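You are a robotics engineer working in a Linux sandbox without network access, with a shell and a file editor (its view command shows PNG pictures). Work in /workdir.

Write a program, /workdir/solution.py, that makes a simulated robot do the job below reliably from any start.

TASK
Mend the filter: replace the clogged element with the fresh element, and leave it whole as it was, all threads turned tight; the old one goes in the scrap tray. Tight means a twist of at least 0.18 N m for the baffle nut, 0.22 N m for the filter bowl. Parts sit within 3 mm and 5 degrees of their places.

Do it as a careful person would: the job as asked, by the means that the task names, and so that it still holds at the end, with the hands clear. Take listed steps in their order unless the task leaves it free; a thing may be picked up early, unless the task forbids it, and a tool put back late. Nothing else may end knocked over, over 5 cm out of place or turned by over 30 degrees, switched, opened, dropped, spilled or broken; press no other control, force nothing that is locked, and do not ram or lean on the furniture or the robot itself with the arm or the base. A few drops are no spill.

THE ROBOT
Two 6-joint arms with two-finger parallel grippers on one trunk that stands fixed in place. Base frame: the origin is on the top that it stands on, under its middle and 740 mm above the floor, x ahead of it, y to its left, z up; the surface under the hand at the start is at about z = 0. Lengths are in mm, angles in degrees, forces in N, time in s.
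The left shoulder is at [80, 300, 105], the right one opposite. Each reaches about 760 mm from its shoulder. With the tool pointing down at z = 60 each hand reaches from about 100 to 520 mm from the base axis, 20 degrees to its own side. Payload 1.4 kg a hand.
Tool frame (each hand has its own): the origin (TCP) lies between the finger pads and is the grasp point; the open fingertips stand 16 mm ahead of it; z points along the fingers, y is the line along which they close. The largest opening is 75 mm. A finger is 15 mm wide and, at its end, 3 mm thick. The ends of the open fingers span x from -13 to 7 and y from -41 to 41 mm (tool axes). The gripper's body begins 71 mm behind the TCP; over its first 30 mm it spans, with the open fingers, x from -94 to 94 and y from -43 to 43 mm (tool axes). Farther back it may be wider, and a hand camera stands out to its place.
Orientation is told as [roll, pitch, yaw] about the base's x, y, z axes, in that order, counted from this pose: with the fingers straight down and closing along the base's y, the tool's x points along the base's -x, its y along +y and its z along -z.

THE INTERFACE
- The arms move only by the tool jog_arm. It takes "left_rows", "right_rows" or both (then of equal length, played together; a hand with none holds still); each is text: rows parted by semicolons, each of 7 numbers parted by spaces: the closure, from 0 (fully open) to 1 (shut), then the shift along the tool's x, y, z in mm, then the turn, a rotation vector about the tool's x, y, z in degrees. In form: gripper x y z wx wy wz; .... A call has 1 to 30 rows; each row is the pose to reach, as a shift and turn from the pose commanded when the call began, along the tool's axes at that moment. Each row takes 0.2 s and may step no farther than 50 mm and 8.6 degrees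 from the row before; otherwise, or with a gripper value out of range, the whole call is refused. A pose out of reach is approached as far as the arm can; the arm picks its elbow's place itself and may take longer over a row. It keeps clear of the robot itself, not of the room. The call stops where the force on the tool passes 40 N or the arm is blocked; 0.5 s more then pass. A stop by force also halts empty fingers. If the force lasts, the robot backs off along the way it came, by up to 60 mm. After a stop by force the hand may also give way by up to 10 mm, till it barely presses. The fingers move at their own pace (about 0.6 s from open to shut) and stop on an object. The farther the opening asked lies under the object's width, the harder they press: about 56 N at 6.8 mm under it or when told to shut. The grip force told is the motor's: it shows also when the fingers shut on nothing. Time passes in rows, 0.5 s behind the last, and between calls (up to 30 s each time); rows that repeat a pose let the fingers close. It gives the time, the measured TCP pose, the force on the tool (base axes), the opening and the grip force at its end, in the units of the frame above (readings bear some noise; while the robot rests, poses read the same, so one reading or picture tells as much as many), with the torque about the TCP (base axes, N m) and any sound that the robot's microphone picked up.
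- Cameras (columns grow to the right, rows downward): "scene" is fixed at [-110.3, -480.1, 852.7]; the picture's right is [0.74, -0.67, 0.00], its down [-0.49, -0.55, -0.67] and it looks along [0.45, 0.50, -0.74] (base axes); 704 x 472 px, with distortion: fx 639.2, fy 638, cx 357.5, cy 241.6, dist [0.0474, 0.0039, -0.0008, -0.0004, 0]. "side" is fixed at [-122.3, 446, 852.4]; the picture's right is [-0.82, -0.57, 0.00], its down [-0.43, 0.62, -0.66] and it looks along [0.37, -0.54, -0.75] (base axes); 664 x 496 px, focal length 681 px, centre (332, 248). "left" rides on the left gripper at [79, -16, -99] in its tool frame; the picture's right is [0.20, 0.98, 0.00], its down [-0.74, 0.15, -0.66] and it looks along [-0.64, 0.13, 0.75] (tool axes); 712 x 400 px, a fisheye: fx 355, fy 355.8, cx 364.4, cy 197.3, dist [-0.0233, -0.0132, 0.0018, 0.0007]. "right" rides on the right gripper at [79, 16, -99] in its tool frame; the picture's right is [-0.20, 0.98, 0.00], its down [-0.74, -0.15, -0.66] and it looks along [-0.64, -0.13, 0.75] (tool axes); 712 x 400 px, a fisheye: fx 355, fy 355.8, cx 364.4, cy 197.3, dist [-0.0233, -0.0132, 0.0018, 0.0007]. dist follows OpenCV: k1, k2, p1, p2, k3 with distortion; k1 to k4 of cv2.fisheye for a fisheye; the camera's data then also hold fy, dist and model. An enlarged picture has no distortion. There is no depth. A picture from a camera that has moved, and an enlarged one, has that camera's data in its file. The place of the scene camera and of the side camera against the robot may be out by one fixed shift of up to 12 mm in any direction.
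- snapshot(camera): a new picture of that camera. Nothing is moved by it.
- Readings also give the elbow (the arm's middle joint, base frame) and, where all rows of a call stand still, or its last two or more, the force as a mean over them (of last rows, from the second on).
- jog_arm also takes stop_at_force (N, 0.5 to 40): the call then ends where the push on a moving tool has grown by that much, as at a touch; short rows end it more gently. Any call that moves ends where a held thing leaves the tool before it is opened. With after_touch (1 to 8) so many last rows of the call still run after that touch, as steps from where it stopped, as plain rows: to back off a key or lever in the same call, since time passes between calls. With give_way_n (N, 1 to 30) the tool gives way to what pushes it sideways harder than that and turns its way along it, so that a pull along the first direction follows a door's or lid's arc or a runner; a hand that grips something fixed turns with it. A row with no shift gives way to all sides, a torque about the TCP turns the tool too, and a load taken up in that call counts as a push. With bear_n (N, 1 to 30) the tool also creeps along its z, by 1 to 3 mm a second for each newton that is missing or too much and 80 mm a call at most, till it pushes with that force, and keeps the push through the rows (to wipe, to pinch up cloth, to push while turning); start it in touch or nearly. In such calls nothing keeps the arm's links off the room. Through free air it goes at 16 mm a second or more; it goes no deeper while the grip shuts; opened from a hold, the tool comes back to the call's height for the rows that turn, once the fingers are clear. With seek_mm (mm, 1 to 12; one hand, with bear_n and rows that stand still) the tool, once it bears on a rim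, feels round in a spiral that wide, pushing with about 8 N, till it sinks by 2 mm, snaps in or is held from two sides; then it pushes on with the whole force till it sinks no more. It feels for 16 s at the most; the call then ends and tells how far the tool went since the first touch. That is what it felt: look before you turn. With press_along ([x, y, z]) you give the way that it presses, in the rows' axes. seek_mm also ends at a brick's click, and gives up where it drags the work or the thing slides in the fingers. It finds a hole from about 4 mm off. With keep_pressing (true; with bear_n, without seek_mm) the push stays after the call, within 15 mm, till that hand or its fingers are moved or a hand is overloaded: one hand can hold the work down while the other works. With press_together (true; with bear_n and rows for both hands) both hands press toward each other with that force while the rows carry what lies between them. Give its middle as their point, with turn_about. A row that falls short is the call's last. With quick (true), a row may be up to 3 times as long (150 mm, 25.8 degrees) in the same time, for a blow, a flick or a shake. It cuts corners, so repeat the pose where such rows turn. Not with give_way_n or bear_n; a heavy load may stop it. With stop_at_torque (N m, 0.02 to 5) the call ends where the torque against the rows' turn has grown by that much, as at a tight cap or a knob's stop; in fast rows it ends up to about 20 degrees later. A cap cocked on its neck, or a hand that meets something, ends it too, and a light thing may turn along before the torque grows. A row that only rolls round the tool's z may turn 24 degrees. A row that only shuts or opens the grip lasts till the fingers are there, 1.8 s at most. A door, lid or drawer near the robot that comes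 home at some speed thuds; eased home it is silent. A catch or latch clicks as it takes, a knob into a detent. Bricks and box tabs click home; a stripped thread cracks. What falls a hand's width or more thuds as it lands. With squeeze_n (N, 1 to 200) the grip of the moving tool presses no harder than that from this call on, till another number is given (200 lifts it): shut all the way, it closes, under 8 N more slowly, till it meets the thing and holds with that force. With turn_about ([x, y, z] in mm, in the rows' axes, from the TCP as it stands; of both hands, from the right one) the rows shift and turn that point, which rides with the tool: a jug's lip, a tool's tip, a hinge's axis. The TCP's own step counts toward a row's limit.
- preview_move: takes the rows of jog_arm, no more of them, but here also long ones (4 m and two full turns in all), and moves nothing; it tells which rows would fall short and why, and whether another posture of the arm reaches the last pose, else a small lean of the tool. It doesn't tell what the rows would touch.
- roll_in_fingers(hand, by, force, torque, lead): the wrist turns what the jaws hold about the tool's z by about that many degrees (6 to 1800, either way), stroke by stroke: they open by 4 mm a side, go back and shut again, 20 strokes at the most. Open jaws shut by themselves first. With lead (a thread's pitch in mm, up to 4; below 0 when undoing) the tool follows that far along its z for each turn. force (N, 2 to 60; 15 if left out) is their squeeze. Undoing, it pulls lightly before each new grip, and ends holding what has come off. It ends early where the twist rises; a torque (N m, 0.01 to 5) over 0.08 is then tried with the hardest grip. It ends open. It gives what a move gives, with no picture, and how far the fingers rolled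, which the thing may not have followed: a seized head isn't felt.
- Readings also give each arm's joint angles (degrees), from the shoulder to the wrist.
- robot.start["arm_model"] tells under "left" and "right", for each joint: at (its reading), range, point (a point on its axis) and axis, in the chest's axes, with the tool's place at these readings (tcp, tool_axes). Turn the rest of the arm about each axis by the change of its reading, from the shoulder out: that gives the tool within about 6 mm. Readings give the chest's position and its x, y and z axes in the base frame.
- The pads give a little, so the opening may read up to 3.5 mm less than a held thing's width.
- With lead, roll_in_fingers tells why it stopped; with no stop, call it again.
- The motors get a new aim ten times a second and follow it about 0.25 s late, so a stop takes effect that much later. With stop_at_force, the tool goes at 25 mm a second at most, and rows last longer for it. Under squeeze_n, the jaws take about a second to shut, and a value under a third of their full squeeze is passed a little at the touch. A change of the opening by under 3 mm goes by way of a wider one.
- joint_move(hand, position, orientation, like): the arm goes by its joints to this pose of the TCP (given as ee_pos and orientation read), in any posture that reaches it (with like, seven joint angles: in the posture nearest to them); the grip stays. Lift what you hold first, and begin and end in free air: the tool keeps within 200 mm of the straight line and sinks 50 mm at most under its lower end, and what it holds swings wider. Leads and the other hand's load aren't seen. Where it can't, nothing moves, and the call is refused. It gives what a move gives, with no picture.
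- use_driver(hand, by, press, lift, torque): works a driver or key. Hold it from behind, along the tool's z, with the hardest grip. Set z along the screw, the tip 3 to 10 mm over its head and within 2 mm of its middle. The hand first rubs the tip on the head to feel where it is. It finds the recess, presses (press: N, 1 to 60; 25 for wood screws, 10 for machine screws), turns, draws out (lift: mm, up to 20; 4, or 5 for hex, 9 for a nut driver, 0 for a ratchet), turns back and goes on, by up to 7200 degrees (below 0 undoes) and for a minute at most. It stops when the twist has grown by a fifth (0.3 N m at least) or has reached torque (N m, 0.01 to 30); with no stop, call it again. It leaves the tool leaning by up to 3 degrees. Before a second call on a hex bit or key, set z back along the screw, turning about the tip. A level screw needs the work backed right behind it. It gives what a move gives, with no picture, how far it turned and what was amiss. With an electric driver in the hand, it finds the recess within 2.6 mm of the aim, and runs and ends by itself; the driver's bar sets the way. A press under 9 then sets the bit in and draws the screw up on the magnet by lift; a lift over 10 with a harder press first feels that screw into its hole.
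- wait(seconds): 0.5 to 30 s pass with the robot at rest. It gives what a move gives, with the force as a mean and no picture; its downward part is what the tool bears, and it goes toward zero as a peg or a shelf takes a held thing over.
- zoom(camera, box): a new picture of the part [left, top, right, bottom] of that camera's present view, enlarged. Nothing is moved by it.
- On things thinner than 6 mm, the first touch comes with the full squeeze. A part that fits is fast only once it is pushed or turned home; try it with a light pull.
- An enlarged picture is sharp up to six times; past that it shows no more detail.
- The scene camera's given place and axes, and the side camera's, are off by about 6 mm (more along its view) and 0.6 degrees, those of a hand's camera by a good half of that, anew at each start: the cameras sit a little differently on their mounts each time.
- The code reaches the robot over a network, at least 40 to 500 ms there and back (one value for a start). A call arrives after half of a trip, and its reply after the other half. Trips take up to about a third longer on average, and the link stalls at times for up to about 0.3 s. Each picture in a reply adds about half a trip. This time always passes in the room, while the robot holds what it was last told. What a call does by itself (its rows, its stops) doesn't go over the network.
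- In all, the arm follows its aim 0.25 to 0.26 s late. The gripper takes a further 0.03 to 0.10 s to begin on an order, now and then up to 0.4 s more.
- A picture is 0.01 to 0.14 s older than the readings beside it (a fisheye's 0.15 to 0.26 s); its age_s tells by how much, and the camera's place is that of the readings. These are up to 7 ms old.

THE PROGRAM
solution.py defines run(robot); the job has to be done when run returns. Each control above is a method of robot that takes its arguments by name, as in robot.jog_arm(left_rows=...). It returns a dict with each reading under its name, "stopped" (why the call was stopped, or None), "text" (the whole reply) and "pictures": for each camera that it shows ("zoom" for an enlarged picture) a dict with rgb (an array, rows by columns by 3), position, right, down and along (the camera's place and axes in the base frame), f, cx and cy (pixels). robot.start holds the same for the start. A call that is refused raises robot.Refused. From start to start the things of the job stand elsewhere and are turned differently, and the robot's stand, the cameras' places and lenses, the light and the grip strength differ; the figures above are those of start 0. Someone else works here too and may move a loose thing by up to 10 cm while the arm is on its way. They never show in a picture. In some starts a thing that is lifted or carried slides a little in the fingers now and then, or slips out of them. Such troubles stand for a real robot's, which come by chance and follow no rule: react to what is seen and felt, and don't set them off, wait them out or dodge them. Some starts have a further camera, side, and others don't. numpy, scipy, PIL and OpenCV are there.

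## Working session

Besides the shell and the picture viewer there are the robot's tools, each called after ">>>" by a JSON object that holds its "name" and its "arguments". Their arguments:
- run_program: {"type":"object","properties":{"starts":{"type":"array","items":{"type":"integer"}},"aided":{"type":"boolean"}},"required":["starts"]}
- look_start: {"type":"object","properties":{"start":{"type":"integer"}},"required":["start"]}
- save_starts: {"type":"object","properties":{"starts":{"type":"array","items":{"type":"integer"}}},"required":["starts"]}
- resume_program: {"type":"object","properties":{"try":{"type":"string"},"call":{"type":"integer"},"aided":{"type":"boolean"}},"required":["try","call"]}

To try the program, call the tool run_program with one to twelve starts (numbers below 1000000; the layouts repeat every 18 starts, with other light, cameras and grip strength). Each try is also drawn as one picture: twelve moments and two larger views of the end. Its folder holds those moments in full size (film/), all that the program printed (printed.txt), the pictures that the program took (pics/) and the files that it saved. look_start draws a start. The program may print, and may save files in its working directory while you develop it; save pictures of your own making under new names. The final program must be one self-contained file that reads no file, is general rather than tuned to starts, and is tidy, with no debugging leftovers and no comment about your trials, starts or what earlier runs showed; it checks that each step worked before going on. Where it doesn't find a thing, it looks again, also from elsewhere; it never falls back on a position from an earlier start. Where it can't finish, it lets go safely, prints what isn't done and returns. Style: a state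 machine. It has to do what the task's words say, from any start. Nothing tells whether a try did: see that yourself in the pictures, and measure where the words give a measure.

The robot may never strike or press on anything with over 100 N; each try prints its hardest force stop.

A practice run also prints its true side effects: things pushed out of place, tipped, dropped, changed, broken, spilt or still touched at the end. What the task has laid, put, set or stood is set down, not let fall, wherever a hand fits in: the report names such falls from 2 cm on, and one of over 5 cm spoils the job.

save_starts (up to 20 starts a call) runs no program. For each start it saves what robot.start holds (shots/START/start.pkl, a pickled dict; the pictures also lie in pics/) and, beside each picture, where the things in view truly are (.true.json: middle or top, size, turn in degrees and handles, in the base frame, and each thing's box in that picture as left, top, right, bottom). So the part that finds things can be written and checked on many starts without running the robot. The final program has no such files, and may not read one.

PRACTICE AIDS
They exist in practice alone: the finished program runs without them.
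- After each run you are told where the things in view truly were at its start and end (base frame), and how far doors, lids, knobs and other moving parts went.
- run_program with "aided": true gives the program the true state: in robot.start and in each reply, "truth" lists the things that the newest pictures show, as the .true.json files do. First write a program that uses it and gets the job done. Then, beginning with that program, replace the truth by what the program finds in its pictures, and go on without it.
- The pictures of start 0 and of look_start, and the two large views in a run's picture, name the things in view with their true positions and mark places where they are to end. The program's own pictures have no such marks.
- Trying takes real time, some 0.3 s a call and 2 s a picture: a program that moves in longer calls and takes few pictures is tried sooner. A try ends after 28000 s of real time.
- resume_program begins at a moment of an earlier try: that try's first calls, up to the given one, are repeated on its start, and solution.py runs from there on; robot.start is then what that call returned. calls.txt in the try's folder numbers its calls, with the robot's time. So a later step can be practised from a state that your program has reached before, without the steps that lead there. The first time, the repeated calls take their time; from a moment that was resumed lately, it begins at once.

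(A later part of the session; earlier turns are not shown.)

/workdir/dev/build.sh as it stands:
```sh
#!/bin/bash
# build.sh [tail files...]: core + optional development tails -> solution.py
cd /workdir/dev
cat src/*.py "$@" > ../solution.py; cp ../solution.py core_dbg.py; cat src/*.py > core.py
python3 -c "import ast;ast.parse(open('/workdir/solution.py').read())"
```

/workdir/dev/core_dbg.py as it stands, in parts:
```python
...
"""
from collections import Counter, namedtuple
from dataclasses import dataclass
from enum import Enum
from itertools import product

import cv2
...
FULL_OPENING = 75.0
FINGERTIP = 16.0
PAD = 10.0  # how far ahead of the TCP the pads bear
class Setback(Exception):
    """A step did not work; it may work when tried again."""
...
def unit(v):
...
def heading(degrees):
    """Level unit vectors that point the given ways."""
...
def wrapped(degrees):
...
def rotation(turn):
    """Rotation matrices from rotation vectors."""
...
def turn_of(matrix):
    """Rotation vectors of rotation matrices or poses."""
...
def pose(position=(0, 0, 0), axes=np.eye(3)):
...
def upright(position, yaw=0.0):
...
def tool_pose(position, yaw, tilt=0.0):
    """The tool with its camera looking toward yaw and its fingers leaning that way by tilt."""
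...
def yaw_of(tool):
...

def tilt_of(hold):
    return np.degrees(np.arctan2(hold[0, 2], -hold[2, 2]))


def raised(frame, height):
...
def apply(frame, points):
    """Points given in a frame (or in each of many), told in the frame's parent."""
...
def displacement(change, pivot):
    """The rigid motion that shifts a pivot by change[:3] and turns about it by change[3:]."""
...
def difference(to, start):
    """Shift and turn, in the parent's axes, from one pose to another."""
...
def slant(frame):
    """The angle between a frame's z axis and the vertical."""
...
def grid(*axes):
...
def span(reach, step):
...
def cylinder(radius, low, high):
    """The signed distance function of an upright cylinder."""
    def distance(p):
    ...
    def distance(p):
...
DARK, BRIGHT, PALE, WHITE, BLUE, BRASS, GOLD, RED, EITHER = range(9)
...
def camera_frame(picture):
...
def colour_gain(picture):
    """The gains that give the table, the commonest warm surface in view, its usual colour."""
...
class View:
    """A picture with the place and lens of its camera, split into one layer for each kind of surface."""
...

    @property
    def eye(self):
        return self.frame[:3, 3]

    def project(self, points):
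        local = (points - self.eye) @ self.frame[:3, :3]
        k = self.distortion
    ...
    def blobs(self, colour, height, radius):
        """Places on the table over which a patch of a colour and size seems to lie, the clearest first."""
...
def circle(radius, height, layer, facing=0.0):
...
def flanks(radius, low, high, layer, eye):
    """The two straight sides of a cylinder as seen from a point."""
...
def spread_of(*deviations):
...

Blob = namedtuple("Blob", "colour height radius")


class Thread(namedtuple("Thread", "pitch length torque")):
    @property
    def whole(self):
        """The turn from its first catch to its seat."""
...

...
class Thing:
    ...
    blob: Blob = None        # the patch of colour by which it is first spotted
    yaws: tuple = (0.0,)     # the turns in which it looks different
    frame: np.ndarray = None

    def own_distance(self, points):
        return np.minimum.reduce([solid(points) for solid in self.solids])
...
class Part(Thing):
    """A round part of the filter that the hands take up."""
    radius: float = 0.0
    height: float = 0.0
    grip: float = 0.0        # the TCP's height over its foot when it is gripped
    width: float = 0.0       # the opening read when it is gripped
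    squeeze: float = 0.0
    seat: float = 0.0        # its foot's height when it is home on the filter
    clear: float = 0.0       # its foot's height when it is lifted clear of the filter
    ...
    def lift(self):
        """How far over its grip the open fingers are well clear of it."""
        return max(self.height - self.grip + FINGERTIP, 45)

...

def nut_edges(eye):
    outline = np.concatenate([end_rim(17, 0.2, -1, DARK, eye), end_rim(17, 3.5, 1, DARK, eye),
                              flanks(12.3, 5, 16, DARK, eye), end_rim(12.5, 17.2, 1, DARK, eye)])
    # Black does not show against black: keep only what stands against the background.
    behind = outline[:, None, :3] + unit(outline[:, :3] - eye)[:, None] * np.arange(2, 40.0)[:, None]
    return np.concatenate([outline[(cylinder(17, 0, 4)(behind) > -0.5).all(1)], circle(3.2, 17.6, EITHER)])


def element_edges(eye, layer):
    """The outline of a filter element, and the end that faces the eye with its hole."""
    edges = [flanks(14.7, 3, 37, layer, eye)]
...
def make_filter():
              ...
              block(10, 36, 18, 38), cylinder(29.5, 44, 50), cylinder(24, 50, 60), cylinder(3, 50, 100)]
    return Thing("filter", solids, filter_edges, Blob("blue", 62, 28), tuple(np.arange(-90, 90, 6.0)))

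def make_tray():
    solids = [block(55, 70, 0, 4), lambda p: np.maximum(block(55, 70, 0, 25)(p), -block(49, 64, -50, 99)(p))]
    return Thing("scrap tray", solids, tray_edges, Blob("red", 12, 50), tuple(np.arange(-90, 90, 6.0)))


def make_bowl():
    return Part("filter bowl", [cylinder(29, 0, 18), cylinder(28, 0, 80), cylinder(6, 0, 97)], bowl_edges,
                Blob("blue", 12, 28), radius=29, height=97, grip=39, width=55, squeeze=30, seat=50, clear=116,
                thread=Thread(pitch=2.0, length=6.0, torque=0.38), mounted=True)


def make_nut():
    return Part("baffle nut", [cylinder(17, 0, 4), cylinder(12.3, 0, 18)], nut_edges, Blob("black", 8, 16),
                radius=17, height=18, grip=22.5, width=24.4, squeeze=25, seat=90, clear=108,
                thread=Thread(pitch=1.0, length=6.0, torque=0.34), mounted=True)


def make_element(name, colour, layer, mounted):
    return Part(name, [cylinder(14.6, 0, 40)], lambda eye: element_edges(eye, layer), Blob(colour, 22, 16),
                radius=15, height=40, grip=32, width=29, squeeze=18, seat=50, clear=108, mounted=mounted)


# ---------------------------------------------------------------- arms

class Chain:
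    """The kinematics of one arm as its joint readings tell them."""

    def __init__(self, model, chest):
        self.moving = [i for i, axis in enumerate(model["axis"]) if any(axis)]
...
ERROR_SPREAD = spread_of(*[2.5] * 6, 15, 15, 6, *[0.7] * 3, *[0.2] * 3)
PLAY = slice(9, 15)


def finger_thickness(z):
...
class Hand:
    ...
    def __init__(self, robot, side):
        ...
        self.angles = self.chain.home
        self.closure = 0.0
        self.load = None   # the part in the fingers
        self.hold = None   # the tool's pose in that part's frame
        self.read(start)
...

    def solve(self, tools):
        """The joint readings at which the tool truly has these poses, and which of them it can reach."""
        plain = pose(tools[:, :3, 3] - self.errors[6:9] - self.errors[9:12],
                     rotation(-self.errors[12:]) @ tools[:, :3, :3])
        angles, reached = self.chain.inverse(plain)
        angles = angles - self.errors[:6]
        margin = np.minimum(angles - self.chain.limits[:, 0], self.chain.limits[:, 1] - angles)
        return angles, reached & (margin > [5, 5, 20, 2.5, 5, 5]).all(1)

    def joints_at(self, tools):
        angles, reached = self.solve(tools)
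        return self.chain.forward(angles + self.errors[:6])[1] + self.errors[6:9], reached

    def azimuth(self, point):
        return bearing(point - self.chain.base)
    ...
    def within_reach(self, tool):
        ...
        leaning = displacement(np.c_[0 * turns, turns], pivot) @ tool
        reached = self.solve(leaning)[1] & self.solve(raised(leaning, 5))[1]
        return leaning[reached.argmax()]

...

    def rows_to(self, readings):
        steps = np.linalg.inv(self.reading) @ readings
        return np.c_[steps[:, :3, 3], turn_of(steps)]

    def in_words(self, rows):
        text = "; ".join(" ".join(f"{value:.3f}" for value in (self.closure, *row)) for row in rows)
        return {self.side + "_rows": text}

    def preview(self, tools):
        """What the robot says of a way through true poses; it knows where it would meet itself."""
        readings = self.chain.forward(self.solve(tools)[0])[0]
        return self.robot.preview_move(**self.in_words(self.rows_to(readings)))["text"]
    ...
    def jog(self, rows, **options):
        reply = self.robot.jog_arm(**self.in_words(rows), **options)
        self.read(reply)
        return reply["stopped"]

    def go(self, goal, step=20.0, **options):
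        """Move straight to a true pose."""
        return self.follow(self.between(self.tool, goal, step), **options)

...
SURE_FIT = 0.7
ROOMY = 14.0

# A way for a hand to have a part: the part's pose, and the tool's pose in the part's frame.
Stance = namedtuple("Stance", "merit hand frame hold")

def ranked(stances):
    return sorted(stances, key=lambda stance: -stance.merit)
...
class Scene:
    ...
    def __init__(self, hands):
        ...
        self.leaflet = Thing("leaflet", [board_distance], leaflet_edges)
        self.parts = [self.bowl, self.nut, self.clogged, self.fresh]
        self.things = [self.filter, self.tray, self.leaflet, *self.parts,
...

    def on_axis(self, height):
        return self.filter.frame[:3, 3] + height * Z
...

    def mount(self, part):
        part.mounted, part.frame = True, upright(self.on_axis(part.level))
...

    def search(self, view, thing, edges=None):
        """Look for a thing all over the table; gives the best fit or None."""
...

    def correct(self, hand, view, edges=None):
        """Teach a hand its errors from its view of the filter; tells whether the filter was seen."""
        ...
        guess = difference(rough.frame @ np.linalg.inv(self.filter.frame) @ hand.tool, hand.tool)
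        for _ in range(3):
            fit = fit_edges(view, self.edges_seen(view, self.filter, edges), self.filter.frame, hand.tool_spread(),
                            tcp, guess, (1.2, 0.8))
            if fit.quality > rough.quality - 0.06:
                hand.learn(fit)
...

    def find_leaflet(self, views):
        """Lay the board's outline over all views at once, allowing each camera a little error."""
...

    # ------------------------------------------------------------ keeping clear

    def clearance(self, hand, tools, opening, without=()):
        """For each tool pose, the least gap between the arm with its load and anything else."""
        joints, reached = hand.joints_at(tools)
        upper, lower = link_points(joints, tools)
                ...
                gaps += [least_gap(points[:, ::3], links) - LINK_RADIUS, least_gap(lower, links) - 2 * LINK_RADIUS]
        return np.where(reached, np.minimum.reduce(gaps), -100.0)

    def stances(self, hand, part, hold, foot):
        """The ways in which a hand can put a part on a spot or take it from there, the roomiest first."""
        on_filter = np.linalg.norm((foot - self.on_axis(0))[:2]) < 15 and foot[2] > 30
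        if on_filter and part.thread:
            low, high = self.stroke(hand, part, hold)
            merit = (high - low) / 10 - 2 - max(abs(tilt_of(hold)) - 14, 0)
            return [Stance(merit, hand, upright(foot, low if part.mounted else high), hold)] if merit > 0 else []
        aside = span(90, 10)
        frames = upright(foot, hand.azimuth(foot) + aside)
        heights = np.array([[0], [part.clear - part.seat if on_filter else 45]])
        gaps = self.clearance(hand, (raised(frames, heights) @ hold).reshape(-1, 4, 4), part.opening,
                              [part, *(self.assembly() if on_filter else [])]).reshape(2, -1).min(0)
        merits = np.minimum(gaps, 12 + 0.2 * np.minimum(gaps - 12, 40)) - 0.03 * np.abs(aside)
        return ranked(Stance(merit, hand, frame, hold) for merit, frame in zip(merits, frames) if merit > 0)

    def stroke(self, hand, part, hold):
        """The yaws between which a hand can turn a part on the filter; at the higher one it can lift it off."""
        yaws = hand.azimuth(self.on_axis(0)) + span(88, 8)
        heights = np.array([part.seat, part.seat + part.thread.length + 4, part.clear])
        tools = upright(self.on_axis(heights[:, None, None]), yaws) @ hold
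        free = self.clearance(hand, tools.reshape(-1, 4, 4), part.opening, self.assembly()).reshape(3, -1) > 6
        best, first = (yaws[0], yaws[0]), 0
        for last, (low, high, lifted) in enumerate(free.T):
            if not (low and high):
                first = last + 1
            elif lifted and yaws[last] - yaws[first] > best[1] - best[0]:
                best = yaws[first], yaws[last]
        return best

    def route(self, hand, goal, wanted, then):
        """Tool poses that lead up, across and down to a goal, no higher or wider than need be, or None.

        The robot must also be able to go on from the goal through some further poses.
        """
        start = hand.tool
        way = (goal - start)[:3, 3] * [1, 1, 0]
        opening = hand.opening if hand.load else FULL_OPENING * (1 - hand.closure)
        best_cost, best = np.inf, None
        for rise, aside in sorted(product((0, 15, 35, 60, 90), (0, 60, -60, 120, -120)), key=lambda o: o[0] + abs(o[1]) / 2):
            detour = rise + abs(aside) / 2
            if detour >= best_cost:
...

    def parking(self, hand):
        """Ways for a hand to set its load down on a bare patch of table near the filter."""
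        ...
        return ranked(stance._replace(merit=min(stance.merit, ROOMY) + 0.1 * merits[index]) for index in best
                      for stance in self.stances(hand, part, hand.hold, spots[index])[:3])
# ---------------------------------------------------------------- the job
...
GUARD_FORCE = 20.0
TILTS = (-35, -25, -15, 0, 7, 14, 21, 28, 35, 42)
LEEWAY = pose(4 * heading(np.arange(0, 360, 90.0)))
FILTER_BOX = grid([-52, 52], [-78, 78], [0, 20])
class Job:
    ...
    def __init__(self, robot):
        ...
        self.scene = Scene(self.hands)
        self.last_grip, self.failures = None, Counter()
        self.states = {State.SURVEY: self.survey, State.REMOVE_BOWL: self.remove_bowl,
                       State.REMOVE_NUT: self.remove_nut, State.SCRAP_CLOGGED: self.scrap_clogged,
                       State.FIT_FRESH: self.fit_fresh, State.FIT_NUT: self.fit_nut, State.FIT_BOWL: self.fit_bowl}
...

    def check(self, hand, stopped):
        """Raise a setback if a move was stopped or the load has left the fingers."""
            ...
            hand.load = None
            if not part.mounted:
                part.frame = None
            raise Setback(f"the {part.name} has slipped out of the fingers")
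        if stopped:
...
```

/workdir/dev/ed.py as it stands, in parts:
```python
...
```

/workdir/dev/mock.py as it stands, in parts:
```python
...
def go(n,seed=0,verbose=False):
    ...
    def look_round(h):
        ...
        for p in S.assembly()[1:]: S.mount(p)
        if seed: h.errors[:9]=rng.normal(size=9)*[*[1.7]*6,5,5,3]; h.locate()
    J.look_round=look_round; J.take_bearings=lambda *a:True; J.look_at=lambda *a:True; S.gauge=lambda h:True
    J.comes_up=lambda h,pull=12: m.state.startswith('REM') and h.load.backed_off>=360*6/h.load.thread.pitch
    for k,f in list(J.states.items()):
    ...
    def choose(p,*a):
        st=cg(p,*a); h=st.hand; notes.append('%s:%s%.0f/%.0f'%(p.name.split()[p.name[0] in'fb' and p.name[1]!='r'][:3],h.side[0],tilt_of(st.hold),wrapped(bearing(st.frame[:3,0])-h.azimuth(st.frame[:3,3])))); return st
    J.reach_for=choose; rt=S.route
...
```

```bash
cd /workdir/dev; rm -rf src_025; cp -r src src_028; python3 - <<'E'
from ed import *
# ---------------- things
cut('Blob = namedtuple','class Thread','''Blob = namedtuple("Blob", "colour height radius")
# A way to rest on the table: the slant of the axis, the height of the middle, and the turns that look different.
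Rest = namedtuple("Rest", "slant level yaws")


''')
cut('    yaws: tuple = (0.0,)','    def own_distance','''    rests: tuple = (Rest(0, 0, np.arange(-90, 90, 6.0)),)
    height: float = 0.0
    frame: np.ndarray = None

    @property
    def middle(self):
        return apply(self.frame, [self.height / 2 * Z])[0]

    def resting(self, rest, middle, yaw):
        """Its pose when it rests in some way with its middle at a point."""
        return upright(middle, yaw) @ pose(axes=rotation(rest.slant * Y)) @ pose(-self.height / 2 * Z)

''')
sub('''    radius: float = 0.0
    height: float = 0.0
''','''    radius: float = 0.0
''')
sub('''    squeeze: float = 0.0
''','''    waist: tuple = ()        # the height and the width at which it is gripped when it has fallen over
    squeeze: float = 0.0
''')
sub('''    @property
    def opening(self):''','''    @property
    def fallen(self):
        return slant(self.frame) > 45

    @property
    def opening(self):''')
sub('''        return max(self.height - self.grip + FINGERTIP, 45)''','''        return max(self.height - self.grip + FINGERTIP + (0 if self.mounted else 10), 45)''')
cut('def nut_edges(eye):','def element_edges','''def nut_edges(eye):
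    outline = np.concatenate([end_rim(17, 0.2, -1, DARK, eye), end_rim(17, 3.5, 1, DARK, eye),
                              flanks(12.3, 5, 16, DARK, eye), end_rim(12.5, 17.2, 1, DARK, eye)])
    # Black does not show against black: keep only what stands against the background.
    behind = outline[:, None, :3] + unit(outline[:, :3] - eye)[:, None] * np.arange(2, 40.0)[:, None]
    body = np.minimum(cylinder(17, 0, 4)(behind), cylinder(12.3, 0, 18)(behind))
    return np.concatenate([outline[(body > -0.5).all(1)], circle(3.2, 17.6 if eye[2] > 9 else 0.2, EITHER)])


''')
sub('''Blob("blue", 62, 28), tuple(np.arange(-90, 90, 6.0)))''','''Blob("blue", 62, 28))''')
sub('''Blob("red", 12, 50), tuple(np.arange(-90, 90, 6.0)))''','''Blob("red", 12, 50))''')
cut('def make_bowl():',None,'''def make_bowl():
    solids = [cylinder(29, 0, 18), cylinder(28, 0, 80), cylinder(6, 0, 97)]
    rests = Rest(0, 48.5, np.zeros(1)), Rest(91, 28.3, np.arange(0, 360, 15.0))
    return Part("filter bowl", solids, bowl_edges, Blob("blue", 12, 28), rests, height=97, radius=29,
                grip=39, width=55, waist=(29, 55), squeeze=30, seat=50, clear=116,
                thread=Thread(pitch=2.0, length=6.0, torque=0.38), mounted=True)


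def make_nut():
    solids = [cylinder(17, 0, 4), cylinder(12.3, 0, 18)]
    rests = Rest(0, 9, np.zeros(1)), Rest(108, 14.5, np.arange(0, 360, 20.0)), Rest(180, 9, np.zeros(1))
    return Part("baffle nut", solids, nut_edges, Blob("black", 8, 16), rests, height=18, radius=17,
                grip=23.5, width=24.4, waist=(2, 33.5), squeeze=25, seat=90, clear=108,
                thread=Thread(pitch=1.0, length=6.0, torque=0.34), mounted=True)


def make_element(name, colour, layer, mounted):
    rests = Rest(0, 20, np.zeros(1)), Rest(90, 15, np.arange(0, 180, 15.0))
    return Part(name, [cylinder(14.6, 0, 40)], lambda eye: element_edges(eye, layer), Blob(colour, 22, 16), rests,
                height=40, radius=15, grip=32, width=29, waist=(22, 29), squeeze=18, seat=50, clear=108, mounted=mounted)


''')
# ---------------- arm
sub('''PLAY = slice(9, 15)
''','''PLAY = slice(9, 15)
GIVE = 2.1  # how far the arm yields to each newton of an upward push
''')
sub('''        self.closure = 0.0
''','''        self.closure = 0.0
        self.pressed_to = np.inf  # the height that was commanded last, if the tool bears on something above it
''')
cut('    def solve(self, tools):','    def azimuth(self','''    def solve(self, tools):
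        """The joint readings at which the tool truly has these poses, and how far they are from the joints' ends."""
        plain = pose(tools[:, :3, 3] - self.errors[6:9] - self.errors[9:12],
                     rotation(-self.errors[12:]) @ tools[:, :3, :3])
        angles, reached = self.chain.inverse(plain)
        angles = angles - self.errors[:6]
        margin = np.minimum(angles - self.chain.limits[:, 0], self.chain.limits[:, 1] - angles)
        return angles, np.where(reached, (margin - [5, 5, 20, 2.5, 5, 5]).min(1), -100)

    def joints_at(self, tools):
        angles, slack = self.solve(tools)
        return self.chain.forward(angles + self.errors[:6])[1] + self.errors[6:9], slack

''')
sub('''        reached = self.solve(leaning)[1] & self.solve(raised(leaning, 5))[1]
        return leaning[reached.argmax()]''','''        slack = np.minimum(self.solve(leaning)[1], self.solve(raised(leaning, 5))[1])
        return leaning[(slack > 0).argmax()]''')
cut('    def rows_to(self','    def in_words','''    def rows_to(self, readings):
        """Shifts and turns from the pose last commanded; the turns go on smoothly past half a turn."""
        commanded = raised(self.reading, min(self.pressed_to - self.reading[2, 3], 0))
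        steps = np.linalg.inv(commanded) @ readings
        turns = turn_of(steps)
        for before, turn in zip(turns, turns[1:]):
            if np.linalg.norm(turn - before) > 180:
                turn -= 360 * unit(turn)
        return np.c_[steps[:, :3, 3], turns]

''')
sub('''        self.read(reply)
        return reply["stopped"]''','''        self.read(reply)
        if "bear_n" in options and not reply["stopped"]:
            self.pressed_to = self.reading[2, 3] - GIVE * np.clip(reply[self.side + "_ft_force"][2], 0, 9)
        elif rows.any() or reply["stopped"]:
            self.pressed_to = np.inf
        return reply["stopped"]''')
# ---------------- scene
cut('    def search(self, view','    def correct(self','''    def patches(self, view, thing):
        """Places on the table where a view shows a patch like the thing's that nothing known accounts for."""
        spots = view.blobs(*thing.blob)
        spots = spots[self.distance(spots + 8 * Z, [thing]) > 3]
        if self.leaflet.frame is not None and len(spots):
            rays = spots[:, None] + unit(view.eye - spots)[:, None] * np.arange(20, 400, 8.0)[:, None]
            spots = spots[self.leaflet.distance(rays).min(1) > -15]
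        return [spot for spot in spots if all(np.linalg.norm(spot - other) > 30 for other in self.ruled_out[thing])]

    def identify(self, view, thing, spots, edges=None):
        """The pose of a thing whose patch lies over one of some spots, and the quality of that fit."""
        best, found = 0.0, (None, 0.0)
        for rest in thing.rests:
            frames = thing.resting(rest, rest.level * Z, rest.yaws)
            marks = apply(frames, [thing.blob.height * Z])[:, 0]
            for spot in spots:
                ray = spot + thing.blob.height * Z - view.eye
                shifts = view.eye + ray * (marks[:, 2:] - view.eye[2]) / ray[2] - marks
                fit = self.match(view, thing, pose(shifts) @ frames, thing.blob.radius, edges)
                merit = fit and (fit.quality - 0.08 * bool(rest.slant)) * fit.count ** 0.2
                if fit and merit > best:
                    middle = apply(fit.frame, [thing.height / 2 * Z])[0] * [1, 1, 0] + rest.level * Z
                    best, found = merit, (thing.resting(rest, middle, yaw_of(fit.frame)), fit.quality)
            if found[1] > CLEAR_FIT:
                break
        return found

    def spot(self, view, thing, least=SURE_FIT, edges=None):
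        """Take a thing's place from a view; tells whether the view shows it."""
        frame, quality = self.identify(view, thing, self.patches(view, thing)[:4], edges)
        if quality > least:
            thing.frame = frame
        return quality > least

    def confirm(self, view, thing):
        """Refine a thing's pose from a close view; tells whether it rests about as it was thought to."""
        fit = self.match(view, thing, [thing.frame], 18)
        if not fit:
            return False
        if fit.quality < CLEAR_FIT and len(thing.rests) > 1:
            frame, quality = self.identify(view, thing, self.patches(view, thing)[:1])
            if quality > fit.quality + 0.08 and abs(slant(frame) - slant(thing.frame)) > 45:
                return False
        rest = min(thing.rests, key=lambda rest: abs(rest.slant - slant(thing.frame)))
        yaw = yaw_of(fit.frame if len(rest.yaws) > 1 else thing.frame)
        thing.frame = thing.resting(rest, apply(fit.frame, [thing.height / 2 * Z])[0], yaw)
        return True

    def level_on_filter(self, view, part):
        """The height at which a view shows a part's foot on the filter's axis, or None."""
        edges_at = self.edges_seen(view, part)
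        fits = [fit_edges(view, edges_at, upright(self.on_axis(part.seat + rise)), spread_of(0.7, 0.7, 3, 1, 1, 0.1),
                          self.on_axis(part.seat), reaches=(2.5, 1.6, 1.0, 0.8)) for rise in (0, 4, 8)]
        fit = max(fits, key=lambda fit: fit.quality)
        return fit.frame[2, 3] if fit.quality > GOOD_FIT else None

''')
sub('''ROOMY = 14.0''','''CLEAR_FIT = 0.82
ROOMY = 14.0''')
sub('''        self.parts = [self.bowl''','''        self.ruled_out = defaultdict(list)  # places where a close look did not show a thing
        self.parts = [self.bowl''')
sub('import Counter, namedtuple','import Counter, defaultdict, namedtuple')
sub('''        for _ in range(3):
            fit = fit_edges(view, self.edges_seen(view, self.filter''','''        for leniency in (0.06, 0.08, 0.14):
            fit = fit_edges(view, self.edges_seen(view, self.filter''')
sub('rough.quality - 0.06:','rough.quality - leniency:')
cut('    def find_leaflet(self','    # ------------------------------------------------------------ keeping clear','''    def find_leaflet(self, views, about, reach, step):
        """Lay the board's outline over all views at once, allowing each camera a little error."""
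        axes = span(reach, step), span(1.4 * reach, 1.2 * step), span(reach / 7, step / 2.4)
        trials = grid(*axes)
        frames = about @ upright(trials * [1, 1, 0], trials[:, 2])
        total = 0
        for view in views:
            scores = contrasts(view, moved_edges(about, leaflet_edges()), frames @ np.linalg.inv(about), 0.8 * step)
            scores = scores.reshape([len(axis) for axis in axes])
            total = total + scores + maximum_filter(scores, 3)
        self.leaflet.frame = frames[total.argmax()]

''')
sub('''    def clearance(self, hand, tools, opening, without=()):
        """For each tool pose, the least gap between the arm with its load and anything else."""
        joints, reached = hand.joints_at(tools)''','''    def clearance(self, hand, tools, opening, without=(), working=False):
        """For each tool pose, the least gap between the arm with its load and anything else.

        Where the hand is to work, joints that are near their ends count like a narrow gap.
        """
        joints, slack = hand.joints_at(tools)''')
sub('''        return np.where(reached, np.minimum.reduce(gaps), -100.0)''','''        return np.minimum.reduce(gaps + [6 + 2.5 * slack if working else np.where(slack > 0, np.inf, -100)])''')
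cut('    def stances(self, hand','    def route(self','''    def stances(self, hand, part, hold, foot):
        """The ways in which a hand can stand a part on a spot or take it from there, the roomiest first."""
        on_filter = np.linalg.norm((foot - self.on_axis(0))[:2]) < 15 and foot[2] > 30
        if on_filter and part.thread:
            low, high, gap = self.stroke(hand, part, hold)
            merit = min((high - low) / 10 - 2, gap) - max(abs(tilt_of(hold)) - 14, 0)
            return [Stance(merit, hand, upright(foot, low if part.mounted else high), hold)] if merit > 0 else []
        frames = upright(foot, hand.azimuth(foot) + span(90, 10))
        merits = self.room(hand, part, frames @ hold, part.clear - part.seat if on_filter else 45,
                           self.assembly() if on_filter else [])
        return ranked(Stance(merit, hand, frame, hold) for merit, frame in zip(merits, frames) if merit > 0)

    def fallen_stances(self, hand, part):
        """The ways in which a hand can grip a fallen part across; the farther it can then right it, the better."""
        waist, lie = apply(part.frame, [part.waist[0] * Z])[0], yaw_of(part.frame)
        yaws = [lie, lie + 180] if slant(part.frame) < 150 else hand.azimuth(waist) + span(90, 30)
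        tools = np.array([tool_pose(waist, yaw, tilt) @ pose(-PAD * Z) for yaw, tilt in product(yaws, TILTS)])
        stances = []
        for tool, merit in zip(tools, self.room(hand, part, tools, 45)):
            hold = np.linalg.inv(part.frame) @ tool
            if merit > 0 and abs(excess_tilt(hold)) < slant(part.frame) - 55:
                stances.append(Stance(min(merit, ROOMY) - 0.3 * (abs(excess_tilt(hold)) - slant(part.frame) + 75),
                                      hand, part.frame, hold))
        return stances

    def room(self, hand, part, tools, rise, without=()):
        """The merits of tool poses at which a hand is to work on a part and from which it is to rise."""
        both = np.concatenate([tools, raised(tools, rise)])
        gaps = self.clearance(hand, both, part.opening, [part, *without], working=True).reshape(2, -1).min(0)
        aside = np.abs(wrapped(yaw_of(tools) - hand.azimuth(tools[:, :3, 3])))
        return np.minimum(gaps, 12 + 0.2 * np.minimum(gaps - 12, 40)) - 0.03 * aside

    def stroke(self, hand, part, hold):
        """The yaws between which a hand can turn a part on the filter and lift it off, and the least gap."""
        yaws = hand.azimuth(self.on_axis(0)) + span(88, 8)
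        heights = np.array([part.seat, part.seat + part.thread.length + 4, part.clear])
        tools = upright(self.on_axis(heights[:, None, None]), yaws) @ hold
        gaps = self.clearance(hand, tools.reshape(-1, 4, 4), part.opening, self.assembly(), working=True).reshape(3, -1)
        options = [(yaws[first], yaws[last], min(gaps[:2, first:last + 1].min(), gaps[2, last] + 6))
                   for first, last in combinations(range(len(yaws)), 2) if last - first > 4]
        return max(options, key=lambda o: (o[1] - o[0]) / 10 + 1.5 * min(o[2], 10) + 10 * min(o[2], 0))

''')
sub('import product','import combinations, product')
sub('''def tilt_of(hold):
    return np.degrees(np.arctan2(hold[0, 2], -hold[2, 2]))
''','''def tilt_of(tool):
    return np.degrees(np.arctan2(tool[:3, 2] @ heading(yaw_of(tool)), -tool[2, 2]))
''')
sub('''def ranked(stances):''','''def excess_tilt(hold):
    """By how much the fingers would lean farther than they can, if the part that they hold were upright."""
    return tilt_of(hold) - np.clip(tilt_of(hold), TILTS[0], TILTS[-1])


def ranked(stances):''')
sub('TILTS = (-35, -25, -15, 0, 7, 14, 21, 28, 35, 42)\n','')
sub('ROOMY = 14.0\n','ROOMY = 14.0\nTILTS = (-35, -25, -15, 0, 7, 14, 21, 28, 35, 42)\n')
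sub('''    def parking(self, hand):''','''    def parking(self, hand, hold):''')
sub('self.stances(hand, part, hand.hold, spots[index])','self.stances(hand, part, hold, spots[index])')
sub('''    def mount(self, part):''','''    def in_tray(self, part):
        if part.mounted or any(hand.load is part for hand in self.hands):
            return False
        return (np.abs(apply(np.linalg.inv(self.tray.frame), [part.middle])[0]) < [42, 57, 32]).all()

    def mount(self, part):''')
E
cat > src/06_job.py <<'E'
# ---------------------------------------------------------------- the job

class State(Enum):
    SURVEY = "find the filter, the scrap tray and the fresh element"
    REMOVE_BOWL = "take the filter bowl off"
    REMOVE_NUT = "take the baffle nut off"
    SCRAP_CLOGGED = "put the clogged element in the scrap tray"
    FIT_FRESH = "put the fresh element in"
    FIT_NUT = "screw the baffle nut on tight"
    FIT_BOWL = "screw the filter bowl on tight"
    DONE = "nothing"


ATTEMPTS = 6
FIRM_SQUEEZE = 50.0
GUARD_FORCE = 20.0
LEEWAY = pose(4 * heading(np.arange(0, 360, 90.0)))
FILTER_BOX = grid([-52, 52], [-78, 78], [0, 20])


def fixed_view(picture):
    return View(picture, camera_frame(picture), colour_gain(picture))


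class Job:
    """The state machine. A state that meets a setback is entered again and goes on from where things stand."""

    def __init__(self, robot):
        self.robot = robot
        self.hands = [Hand(robot, side) for side in ("right", "left")]
        self.scene = Scene(self.hands)
        self.last_grip, self.failures = None, Counter()
        self.states = {State.SURVEY: self.survey, State.REMOVE_BOWL: self.remove_bowl,
                       State.REMOVE_NUT: self.remove_nut, State.SCRAP_CLOGGED: self.scrap_clogged,
                       State.FIT_FRESH: self.fit_fresh, State.FIT_NUT: self.fit_nut, State.FIT_BOWL: self.fit_bowl}

    def run(self):
        state, setbacks = State.SURVEY, Counter()
        while state is not State.DONE and setbacks[state] < ATTEMPTS:
            try:
                if setbacks[state] and state is not State.SURVEY:
                    self.recover()
                state = self.states[state]()
            except (Setback, self.robot.Refused) as setback:
                setbacks[state] += 1
                self.failures[self.last_grip] += 1
                print(f"Setback in '{state.value}': {setback}")
        self.withdraw()
        left = [s.value for s in list(State)[list(State).index(state):-1]]
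        print("Not done: " + "; ".join(left) if left else "The filter is mended.")

    # ------------------------------------------------------------ the states

    def survey(self):
        scene = self.scene
        if scene.leaflet.frame is None:
            scene.find_leaflet(map(fixed_view, self.robot.start["pictures"].values()), pose(510 * X), 210, 12)
        for hand in self.hands:
            self.rest(hand, 50)
        views = []
        for hand in self.hands:
            views += self.look_round(hand)
            self.calibrate(hand)
        if views:
            scene.find_leaflet(views, scene.leaflet.frame, 42, 6)
        for thing in (scene.tray, scene.fresh):
            if thing.frame is None:
                self.find(thing)
        return State.REMOVE_BOWL

    def remove_bowl(self):
        self.set_aside(self.scene.bowl)
        return State.REMOVE_NUT

    def remove_nut(self):
        self.set_aside(self.scene.nut)
        return State.SCRAP_CLOGGED

    def scrap_clogged(self):
        scene, part = self.scene, self.scene.clogged
        for _ in range(4):
            if scene.in_tray(part):
                return State.FIT_FRESH
            hand = self.fetch(part, scene.tray_floor())
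            stance = self.approach(scene.stances(hand, part, hand.hold, scene.tray_floor()), 60)
            if self.look_at(hand, scene.tray):
                self.set_down(hand, upright(scene.tray_floor(), yaw_of(stance.frame)))
        raise Setback("the clogged element is not in the scrap tray")

    def fit_fresh(self):
        part = self.scene.fresh
        if not part.mounted:
            hand = self.put_on(part)
            self.let_go(hand)
            if not self.sits_on_filter(hand, part):
                part.mounted, part.frame = False, None
                raise Setback("the fresh element is not on its seat")
        return State.FIT_NUT

    def fit_nut(self):
        self.screw_on(self.scene.nut)
        return State.FIT_BOWL

    def fit_bowl(self):
        self.screw_on(self.scene.bowl)
        return State.DONE

    def free_hands(self):
        """Open the fingers that carry nothing."""
        for hand in self.hands:
            if hand.closure > 0.9 and (not hand.load or hand.load.mounted):
                self.let_go(hand)

    def recover(self):
        """After a setback, free the hands and find whatever has gone astray."""
        self.free_hands()
        for thing in (self.scene.tray, *self.scene.parts):
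            if thing.frame is None:
                self.find(thing)

    def withdraw(self):
        steps = [partial(self.park, hand) for hand in self.hands if hand.load and not hand.load.mounted]
        for step in (*steps, self.free_hands, *(partial(self.rest, hand) for hand in self.hands)):
            try:
                step()
            except (Setback, self.robot.Refused) as setback:
                print(f"Setback in withdrawing: {setback}")

    # ------------------------------------------------------------ moving

    def holder(self, part):
        return next((hand for hand in self.hands if hand.load is part), None)

    def check(self, hand, stopped):
        """Raise a setback if a move was stopped or the load has left the fingers."""
        part = hand.load
        if part and (hand.opening < part.width - 6 or "left the tool" in (stopped or "")):
            hand.load = None
            if not part.mounted:
                part.frame = None
            raise Setback(f"the {part.name} has slipped out of the fingers")
        if stopped:
            raise Setback(f"the {hand.side} hand was stopped: {stopped}")

    def move(self, hand, tools, **options):
        """Go through poses in free air, and see that the hand gets to the last one."""
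        self.check(hand, hand.follow(tools, **options))
        miss = np.linalg.norm((tools[-1] - hand.tool)[:3, 3])
        if miss > 15:
            raise Setback(f"the {hand.side} hand has stopped {miss:.0f} mm short")

    def travel(self, hand, goal, wanted=16.0, then=()):
        """Bring a hand to a pose round whatever is in the way; tells whether there was a way."""
        goal = hand.within_reach(goal)
        way = self.scene.route(hand, goal, wanted, then)
        if way is not None and np.abs(difference(goal, hand.tool)).max() > 3:
            self.move(hand, way)
        return way is not None

    def rest(self, hand, wanted=30.0):
        if np.abs(difference(hand.rest, hand.tool)).max() < 30 or self.travel(hand, hand.rest, wanted):
            return
        if not any(self.travel(hand, lookout, wanted) for lookout in hand.lookouts) or not self.travel(hand, hand.rest):
            raise Setback(f"the {hand.side} hand finds no way back")

    def use(self, hand):
        """Send the other hand out of the way."""
        for other in self.hands:
            if other is not hand:
                self.rest(other)

    def approach(self, stances, height, opening=None):
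        """Bring a hand over the first of some stances that the robot can get down to; gives that stance."""
        for stance in stances:
            hand, target = stance.hand, stance.frame @ stance.hold
            self.use(hand)
            if "no clear posture" not in hand.preview(target[None]):
                if opening and abs(hand.opening - opening) > 3:
                    hand.open(opening)
                if self.travel(hand, raised(target, height), then=LEEWAY @ target):
                    return stance
        raise Setback("no hand can get there")

    def lift(self, hand, height):
        self.move(hand, hand.between(hand.tool, hand.within_reach(raised(hand.tool, height)), 10))

    # ------------------------------------------------------------ looking

    def look_round(self, hand):
        """From a hand's lookouts, find its fingers, its errors and the things on the table; gives the views."""
        scene = self.scene
        self.use(hand)
        if not hand.find_fingers([hand.zoom(apply(hand.tool, finger_edges(hand.opening)[:, :3] * 1.1))
                                  for lookout in hand.lookouts[::-1] if self.travel(hand, lookout, 40)]):
            raise Setback(f"the {hand.side} camera does not show the fingers")
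        views = []
        for view in self.lookout_views(hand):
            if scene.filter.frame is None:
                if not scene.spot(view, scene.filter, GOOD_FIT, whole_filter_edges):
                    continue
                for part in scene.assembly()[1:]:
                    scene.mount(part)
            if scene.correct(hand, view, whole_filter_edges):
                views.append(view)
            for thing in (scene.tray, scene.fresh):
                if thing.frame is None:
                    scene.spot(view, thing)
        return views

    def lookout_views(self, hand):
        self.use(hand)
        return (hand.snapshot() for lookout in hand.lookouts if self.travel(hand, lookout, 40))

    def look_down_at(self, hand, point, back, aside=0):
        """Bring a hand's camera to look down at a point; tells whether it could."""
        azimuth = hand.azimuth(point)
        viewpoint = hand.within_reach(tool_pose(point - back * heading(azimuth + aside / 2), azimuth + aside))
        self.use(hand)
        return self.scene.clearance(hand, viewpoint[None], FULL_OPENING)[0] > 20 and self.travel(hand, viewpoint, 30)

    def calibrate(self, hand):
        """Look at the filter closely and from several sides."""
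        if self.scene.filter.frame is None:
            raise Setback("the filter is not to be seen")
        seen = [self.look_down_at(hand, self.scene.on_axis(150), back, aside) and self.take_bearings(hand, whole_filter_edges)
                for back, aside in ((130, 0), (85, -50), (85, 50))]
        if not any(seen):
            raise Setback(f"the {hand.side} hand does not see the filter")

    def take_bearings(self, hand, edges=None):
        margin = 1 + np.sqrt(hand.tool_spread().diagonal()[:2].max()) / 15
        return self.scene.correct(hand, hand.zoom(apply(self.scene.filter.frame, FILTER_BOX * margin)), edges)

    def sits_on_filter(self, hand, part):
        """Tell whether a hand that is by the filter sees a part on it."""
        view = hand.zoom(apply(self.scene.filter.frame, np.r_[FILTER_BOX, raised(np.eye(4), 0)[:3, :3][:0], part.skin() + part.seat * Z]))
        self.scene.correct(hand, view)
        level = self.scene.level_on_filter(view, part)
        return level is not None and level < part.seat + 12

    def close_view(self, hand, point, size):
        return hand.zoom(point + grid([-size, size], [-size, size], [-20, 30]))

    def look_at(self, hand, thing):
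        """Look for a thing where it should be; tells whether it still is there, and finds it if not."""
        scene, place = self.scene, thing.middle
        view = self.close_view(hand, place, 1.5 * thing.blob.radius + 20)
        if scene.confirm(view, thing):
            scene.ruled_out[thing].clear()
            return True
        thing.frame = None
        if not scene.spot(view, thing) and not scene.spot(hand.snapshot(), thing):
            scene.ruled_out[thing].append(place * [1, 1, 0])
            self.find(thing)
        return False

    def wide_views(self):
        for hand in self.hands:
            yield from self.lookout_views(hand)
        for hand in self.hands:
            self.rest(hand)
        for camera in self.robot.start["pictures"].keys() - {"left", "right"}:
            yield fixed_view(self.robot.snapshot(camera=camera)["pictures"][camera])

    def find(self, thing):
        """Search for a thing: on the filter, in wide views, then closely wherever they show a patch like it."""
        scene, patches = self.scene, []
        if thing is scene.next_on_filter():
            hand = min(self.hands, key=lambda hand: np.linalg.norm(hand.tool[:3, 3] - scene.on_axis(0)))
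            if self.look_down_at(hand, scene.on_axis(160), 70) and self.sits_on_filter(hand, thing):
                thing.backed_off = thing.thread.whole if thing.thread else 0.0
                scene.mount(thing)
                return
        for view in self.wide_views():
            if scene.spot(view, thing):
                return
            patches += enumerate(scene.patches(view, thing)[:3])
        seen = []
        for _, patch in sorted(patches, key=lambda ranked_patch: ranked_patch[0]):
            if len(seen) < 8 and all(np.linalg.norm(patch - other) > 40 for other in seen):
                seen.append(patch)
                for hand in sorted(self.hands, key=lambda hand: abs(np.linalg.norm(patch - hand.chain.base) - 300)):
                    if self.look_down_at(hand, patch + 130 * Z, 60):
                        if scene.spot(self.close_view(hand, patch + 20 * Z, 80), thing, GOOD_FIT + 0.05):
                            return
                        break
        scene.ruled_out[thing].clear()
        raise Setback(f"the {thing.name} is not to be seen")

    # ------------------------------------------------------------ taking and placing

    def grips(self, part, destination):
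        """The ways to take a part up, best first; those that do not serve at its destination count for less."""
        scene, stances = self.scene, []
        if part.fallen:
            return ranked(stance for hand in self.hands for stance in scene.fallen_stances(hand, part))
        foot = part.frame[:3, 3]
        for hand, tilt in product(self.hands, TILTS):
            hold = part.hold(tilt)
            here = scene.stances(hand, part, hold, foot)
            there = here and scene.stances(hand, part, hold, destination)
            reach = np.linalg.norm([foot, destination] - hand.chain.base, axis=1).mean()
            penalty = 0.09 * abs(tilt) + 0.008 * reach + 3 * self.failures[part, hand, tilt] + (0 if there else 9)
            ceiling = min(there[0].merit, ROOMY) if there else ROOMY
            stances += [stance._replace(merit=min(stance.merit, ceiling) + 0.01 * stance.merit - penalty) for stance in here]
        return ranked(stances)

    def reach_for(self, part, destination):
        """Bring a hand's open fingers over a part; gives the stance."""
        stance = self.approach(self.grips(part, destination), part.lift, part.opening)
        self.last_grip = part, stance.hand, round(tilt_of(stance.hold))
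        return stance

    def descend_on(self, hand, part, grasp):
        self.move(hand, hand.between(hand.tool, hand.within_reach(raised(grasp, 0.7 * part.lift)), 10))
        self.move(hand, hand.between(hand.tool, grasp, 5), stop_at_force=GUARD_FORCE)

    def grip(self, hand, part, grasp, squeeze):
        """Shut the fingers on a part that they are round."""
        hand.settle(grasp, 2.5 if part.mounted else 1.5)
        hand.close(squeeze)
        if abs(hand.opening - (part.waist[1] if part.fallen else part.width)) > 3.5:
            raise Setback(f"the grip on the {part.name} is {hand.opening:.0f} mm wide")
        across = hand.tool[:3, 1]
        hand.take(part, pose(across * (across @ (hand.tool - part.frame)[:3, 3])) @ part.frame)

    def grip_mounted(self, part, destination):
        """Grip a part that is on the filter; gives the stance."""
        self.scene.mount(part)
        stance = self.reach_for(part, destination)
        hand, grasp = stance.hand, stance.frame @ stance.hold
        if not self.take_bearings(hand):
            raise Setback(f"the {hand.side} hand does not see the filter")
        self.descend_on(hand, part, grasp)
        self.take_bearings(hand)
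        self.grip(hand, part, grasp, part.squeeze)
        return stance

    def pick_up(self, part, destination):
        """Take a part from the table, unless it is found not to be where it was."""
        stance, before = self.reach_for(part, destination), part.frame
        hand = stance.hand
        if self.look_at(hand, part):
            grasp = part.frame @ np.linalg.inv(before) @ stance.frame @ stance.hold
            if "fall short" not in hand.preview(grasp[None]):
                self.descend_on(hand, part, grasp)
                self.grip(hand, part, grasp, part.squeeze)
                self.lift(hand, 40)
                self.scene.gauge(hand)

    def fetch(self, part, destination):
        """Get a part into a hand, with a hold that serves at its destination; gives the hand."""
        for _ in range(12):
            hand = self.holder(part)
            if part.mounted:
                self.lift_off(self.grip_mounted(part, destination).hand)
            elif not hand:
                self.pick_up(part, destination)
            elif abs(excess_tilt(hand.hold)) > 8 or not self.scene.stances(hand, part, hand.hold, destination):
                self.park(hand)
            else:
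                return hand
        raise Setback(f"no hand can carry the {part.name} to its place")

    def lift_off(self, hand):
        """Lift a loose part clear of the filter."""
        part = hand.load
        part.mounted = False
        for _ in range(3):
            if part.frame[2, 3] > part.clear - 3:
                return
            self.lift(hand, part.clear - part.frame[2, 3] + 1)
            self.scene.gauge(hand)

    def lower(self, hand, frame):
        """Bring the load down until it rests at about a pose; gives how much higher it rests."""
        part = hand.load
        near = raised(frame, 4) @ hand.hold
        self.move(hand, hand.between(hand.tool, near, 8), stop_at_force=GUARD_FORCE)
        hand.settle(near, 1.0)
        self.check(hand, hand.jog(np.zeros((10, 6)), **hand.bear(4)))
        return part.frame[2, 3] - frame[2, 3]

    def let_go(self, hand):
        """Open the fingers and draw them up clear of what they held."""
        part = hand.load
        hand.open(part.opening if part else FULL_OPENING)
        if part and part.mounted:
            self.scene.mount(part)
        self.lift(hand, part.lift if part else 45)

    def set_down(self, hand, frame):
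        part = hand.load
        self.scene.gauge(hand)
        if self.lower(hand, frame) > 9:
            self.lift(hand, 40)
            raise Setback(f"something lies under the {part.name}")
        self.let_go(hand)
        part.frame = upright(frame[:3, 3] * [1, 1, 0])
        self.look_at(hand, part)

    def park(self, hand):
        """Set the load down as nearly upright as the fingers can lean; it rights itself when let go."""
        leaning = pose(axes=rotation(excess_tilt(hand.hold) * Y))
        leaning = raised(leaning, -apply(leaning, hand.load.skin())[:, 2].min())
        self.set_down(hand, self.approach(self.scene.parking(hand, leaning @ hand.hold), 35).frame @ leaning)

    def put_on(self, part):
        """Bring a part down over the stem until it rests on its seat or on its thread; gives the hand."""
        scene, seat = self.scene, self.scene.on_axis(part.seat)
        hand = self.fetch(part, seat)
        home = self.approach(scene.stances(hand, part, hand.hold, seat), part.clear - part.seat).frame
        if not self.take_bearings(hand):
            self.park(hand)
            raise Setback(f"the {hand.side} hand does not see the filter")
        scene.gauge(hand)
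        hand.settle(hand.within_reach(raised(home, part.clear - part.seat) @ hand.hold), 1.5)
        part.backed_off = part.thread.whole if part.thread else 0.0
        if self.lower(hand, raised(home, part.level - part.seat)) > (7 if part.thread else 11):
            self.lift_off(hand)
            raise Setback(f"the {part.name} does not go down on the filter")
        part.mounted = True
        return hand

    # ------------------------------------------------------------ threads

    def turn(self, hand, yaw, step=7.9, **options):
        """Turn the gripped part along its thread until the tool has a yaw; gives why it stopped, or None."""
        part, start = hand.load, hand.yaw
        turns = np.linspace(0, yaw - start, int(np.ceil(abs(yaw - start) / step)) + 1)[1:]
        rises = np.outer(turns / 360 * part.thread.pitch, Z)
        tools = displacement(np.c_[rises, np.outer(turns, Z)], self.scene.on_axis(0)) @ hand.tool
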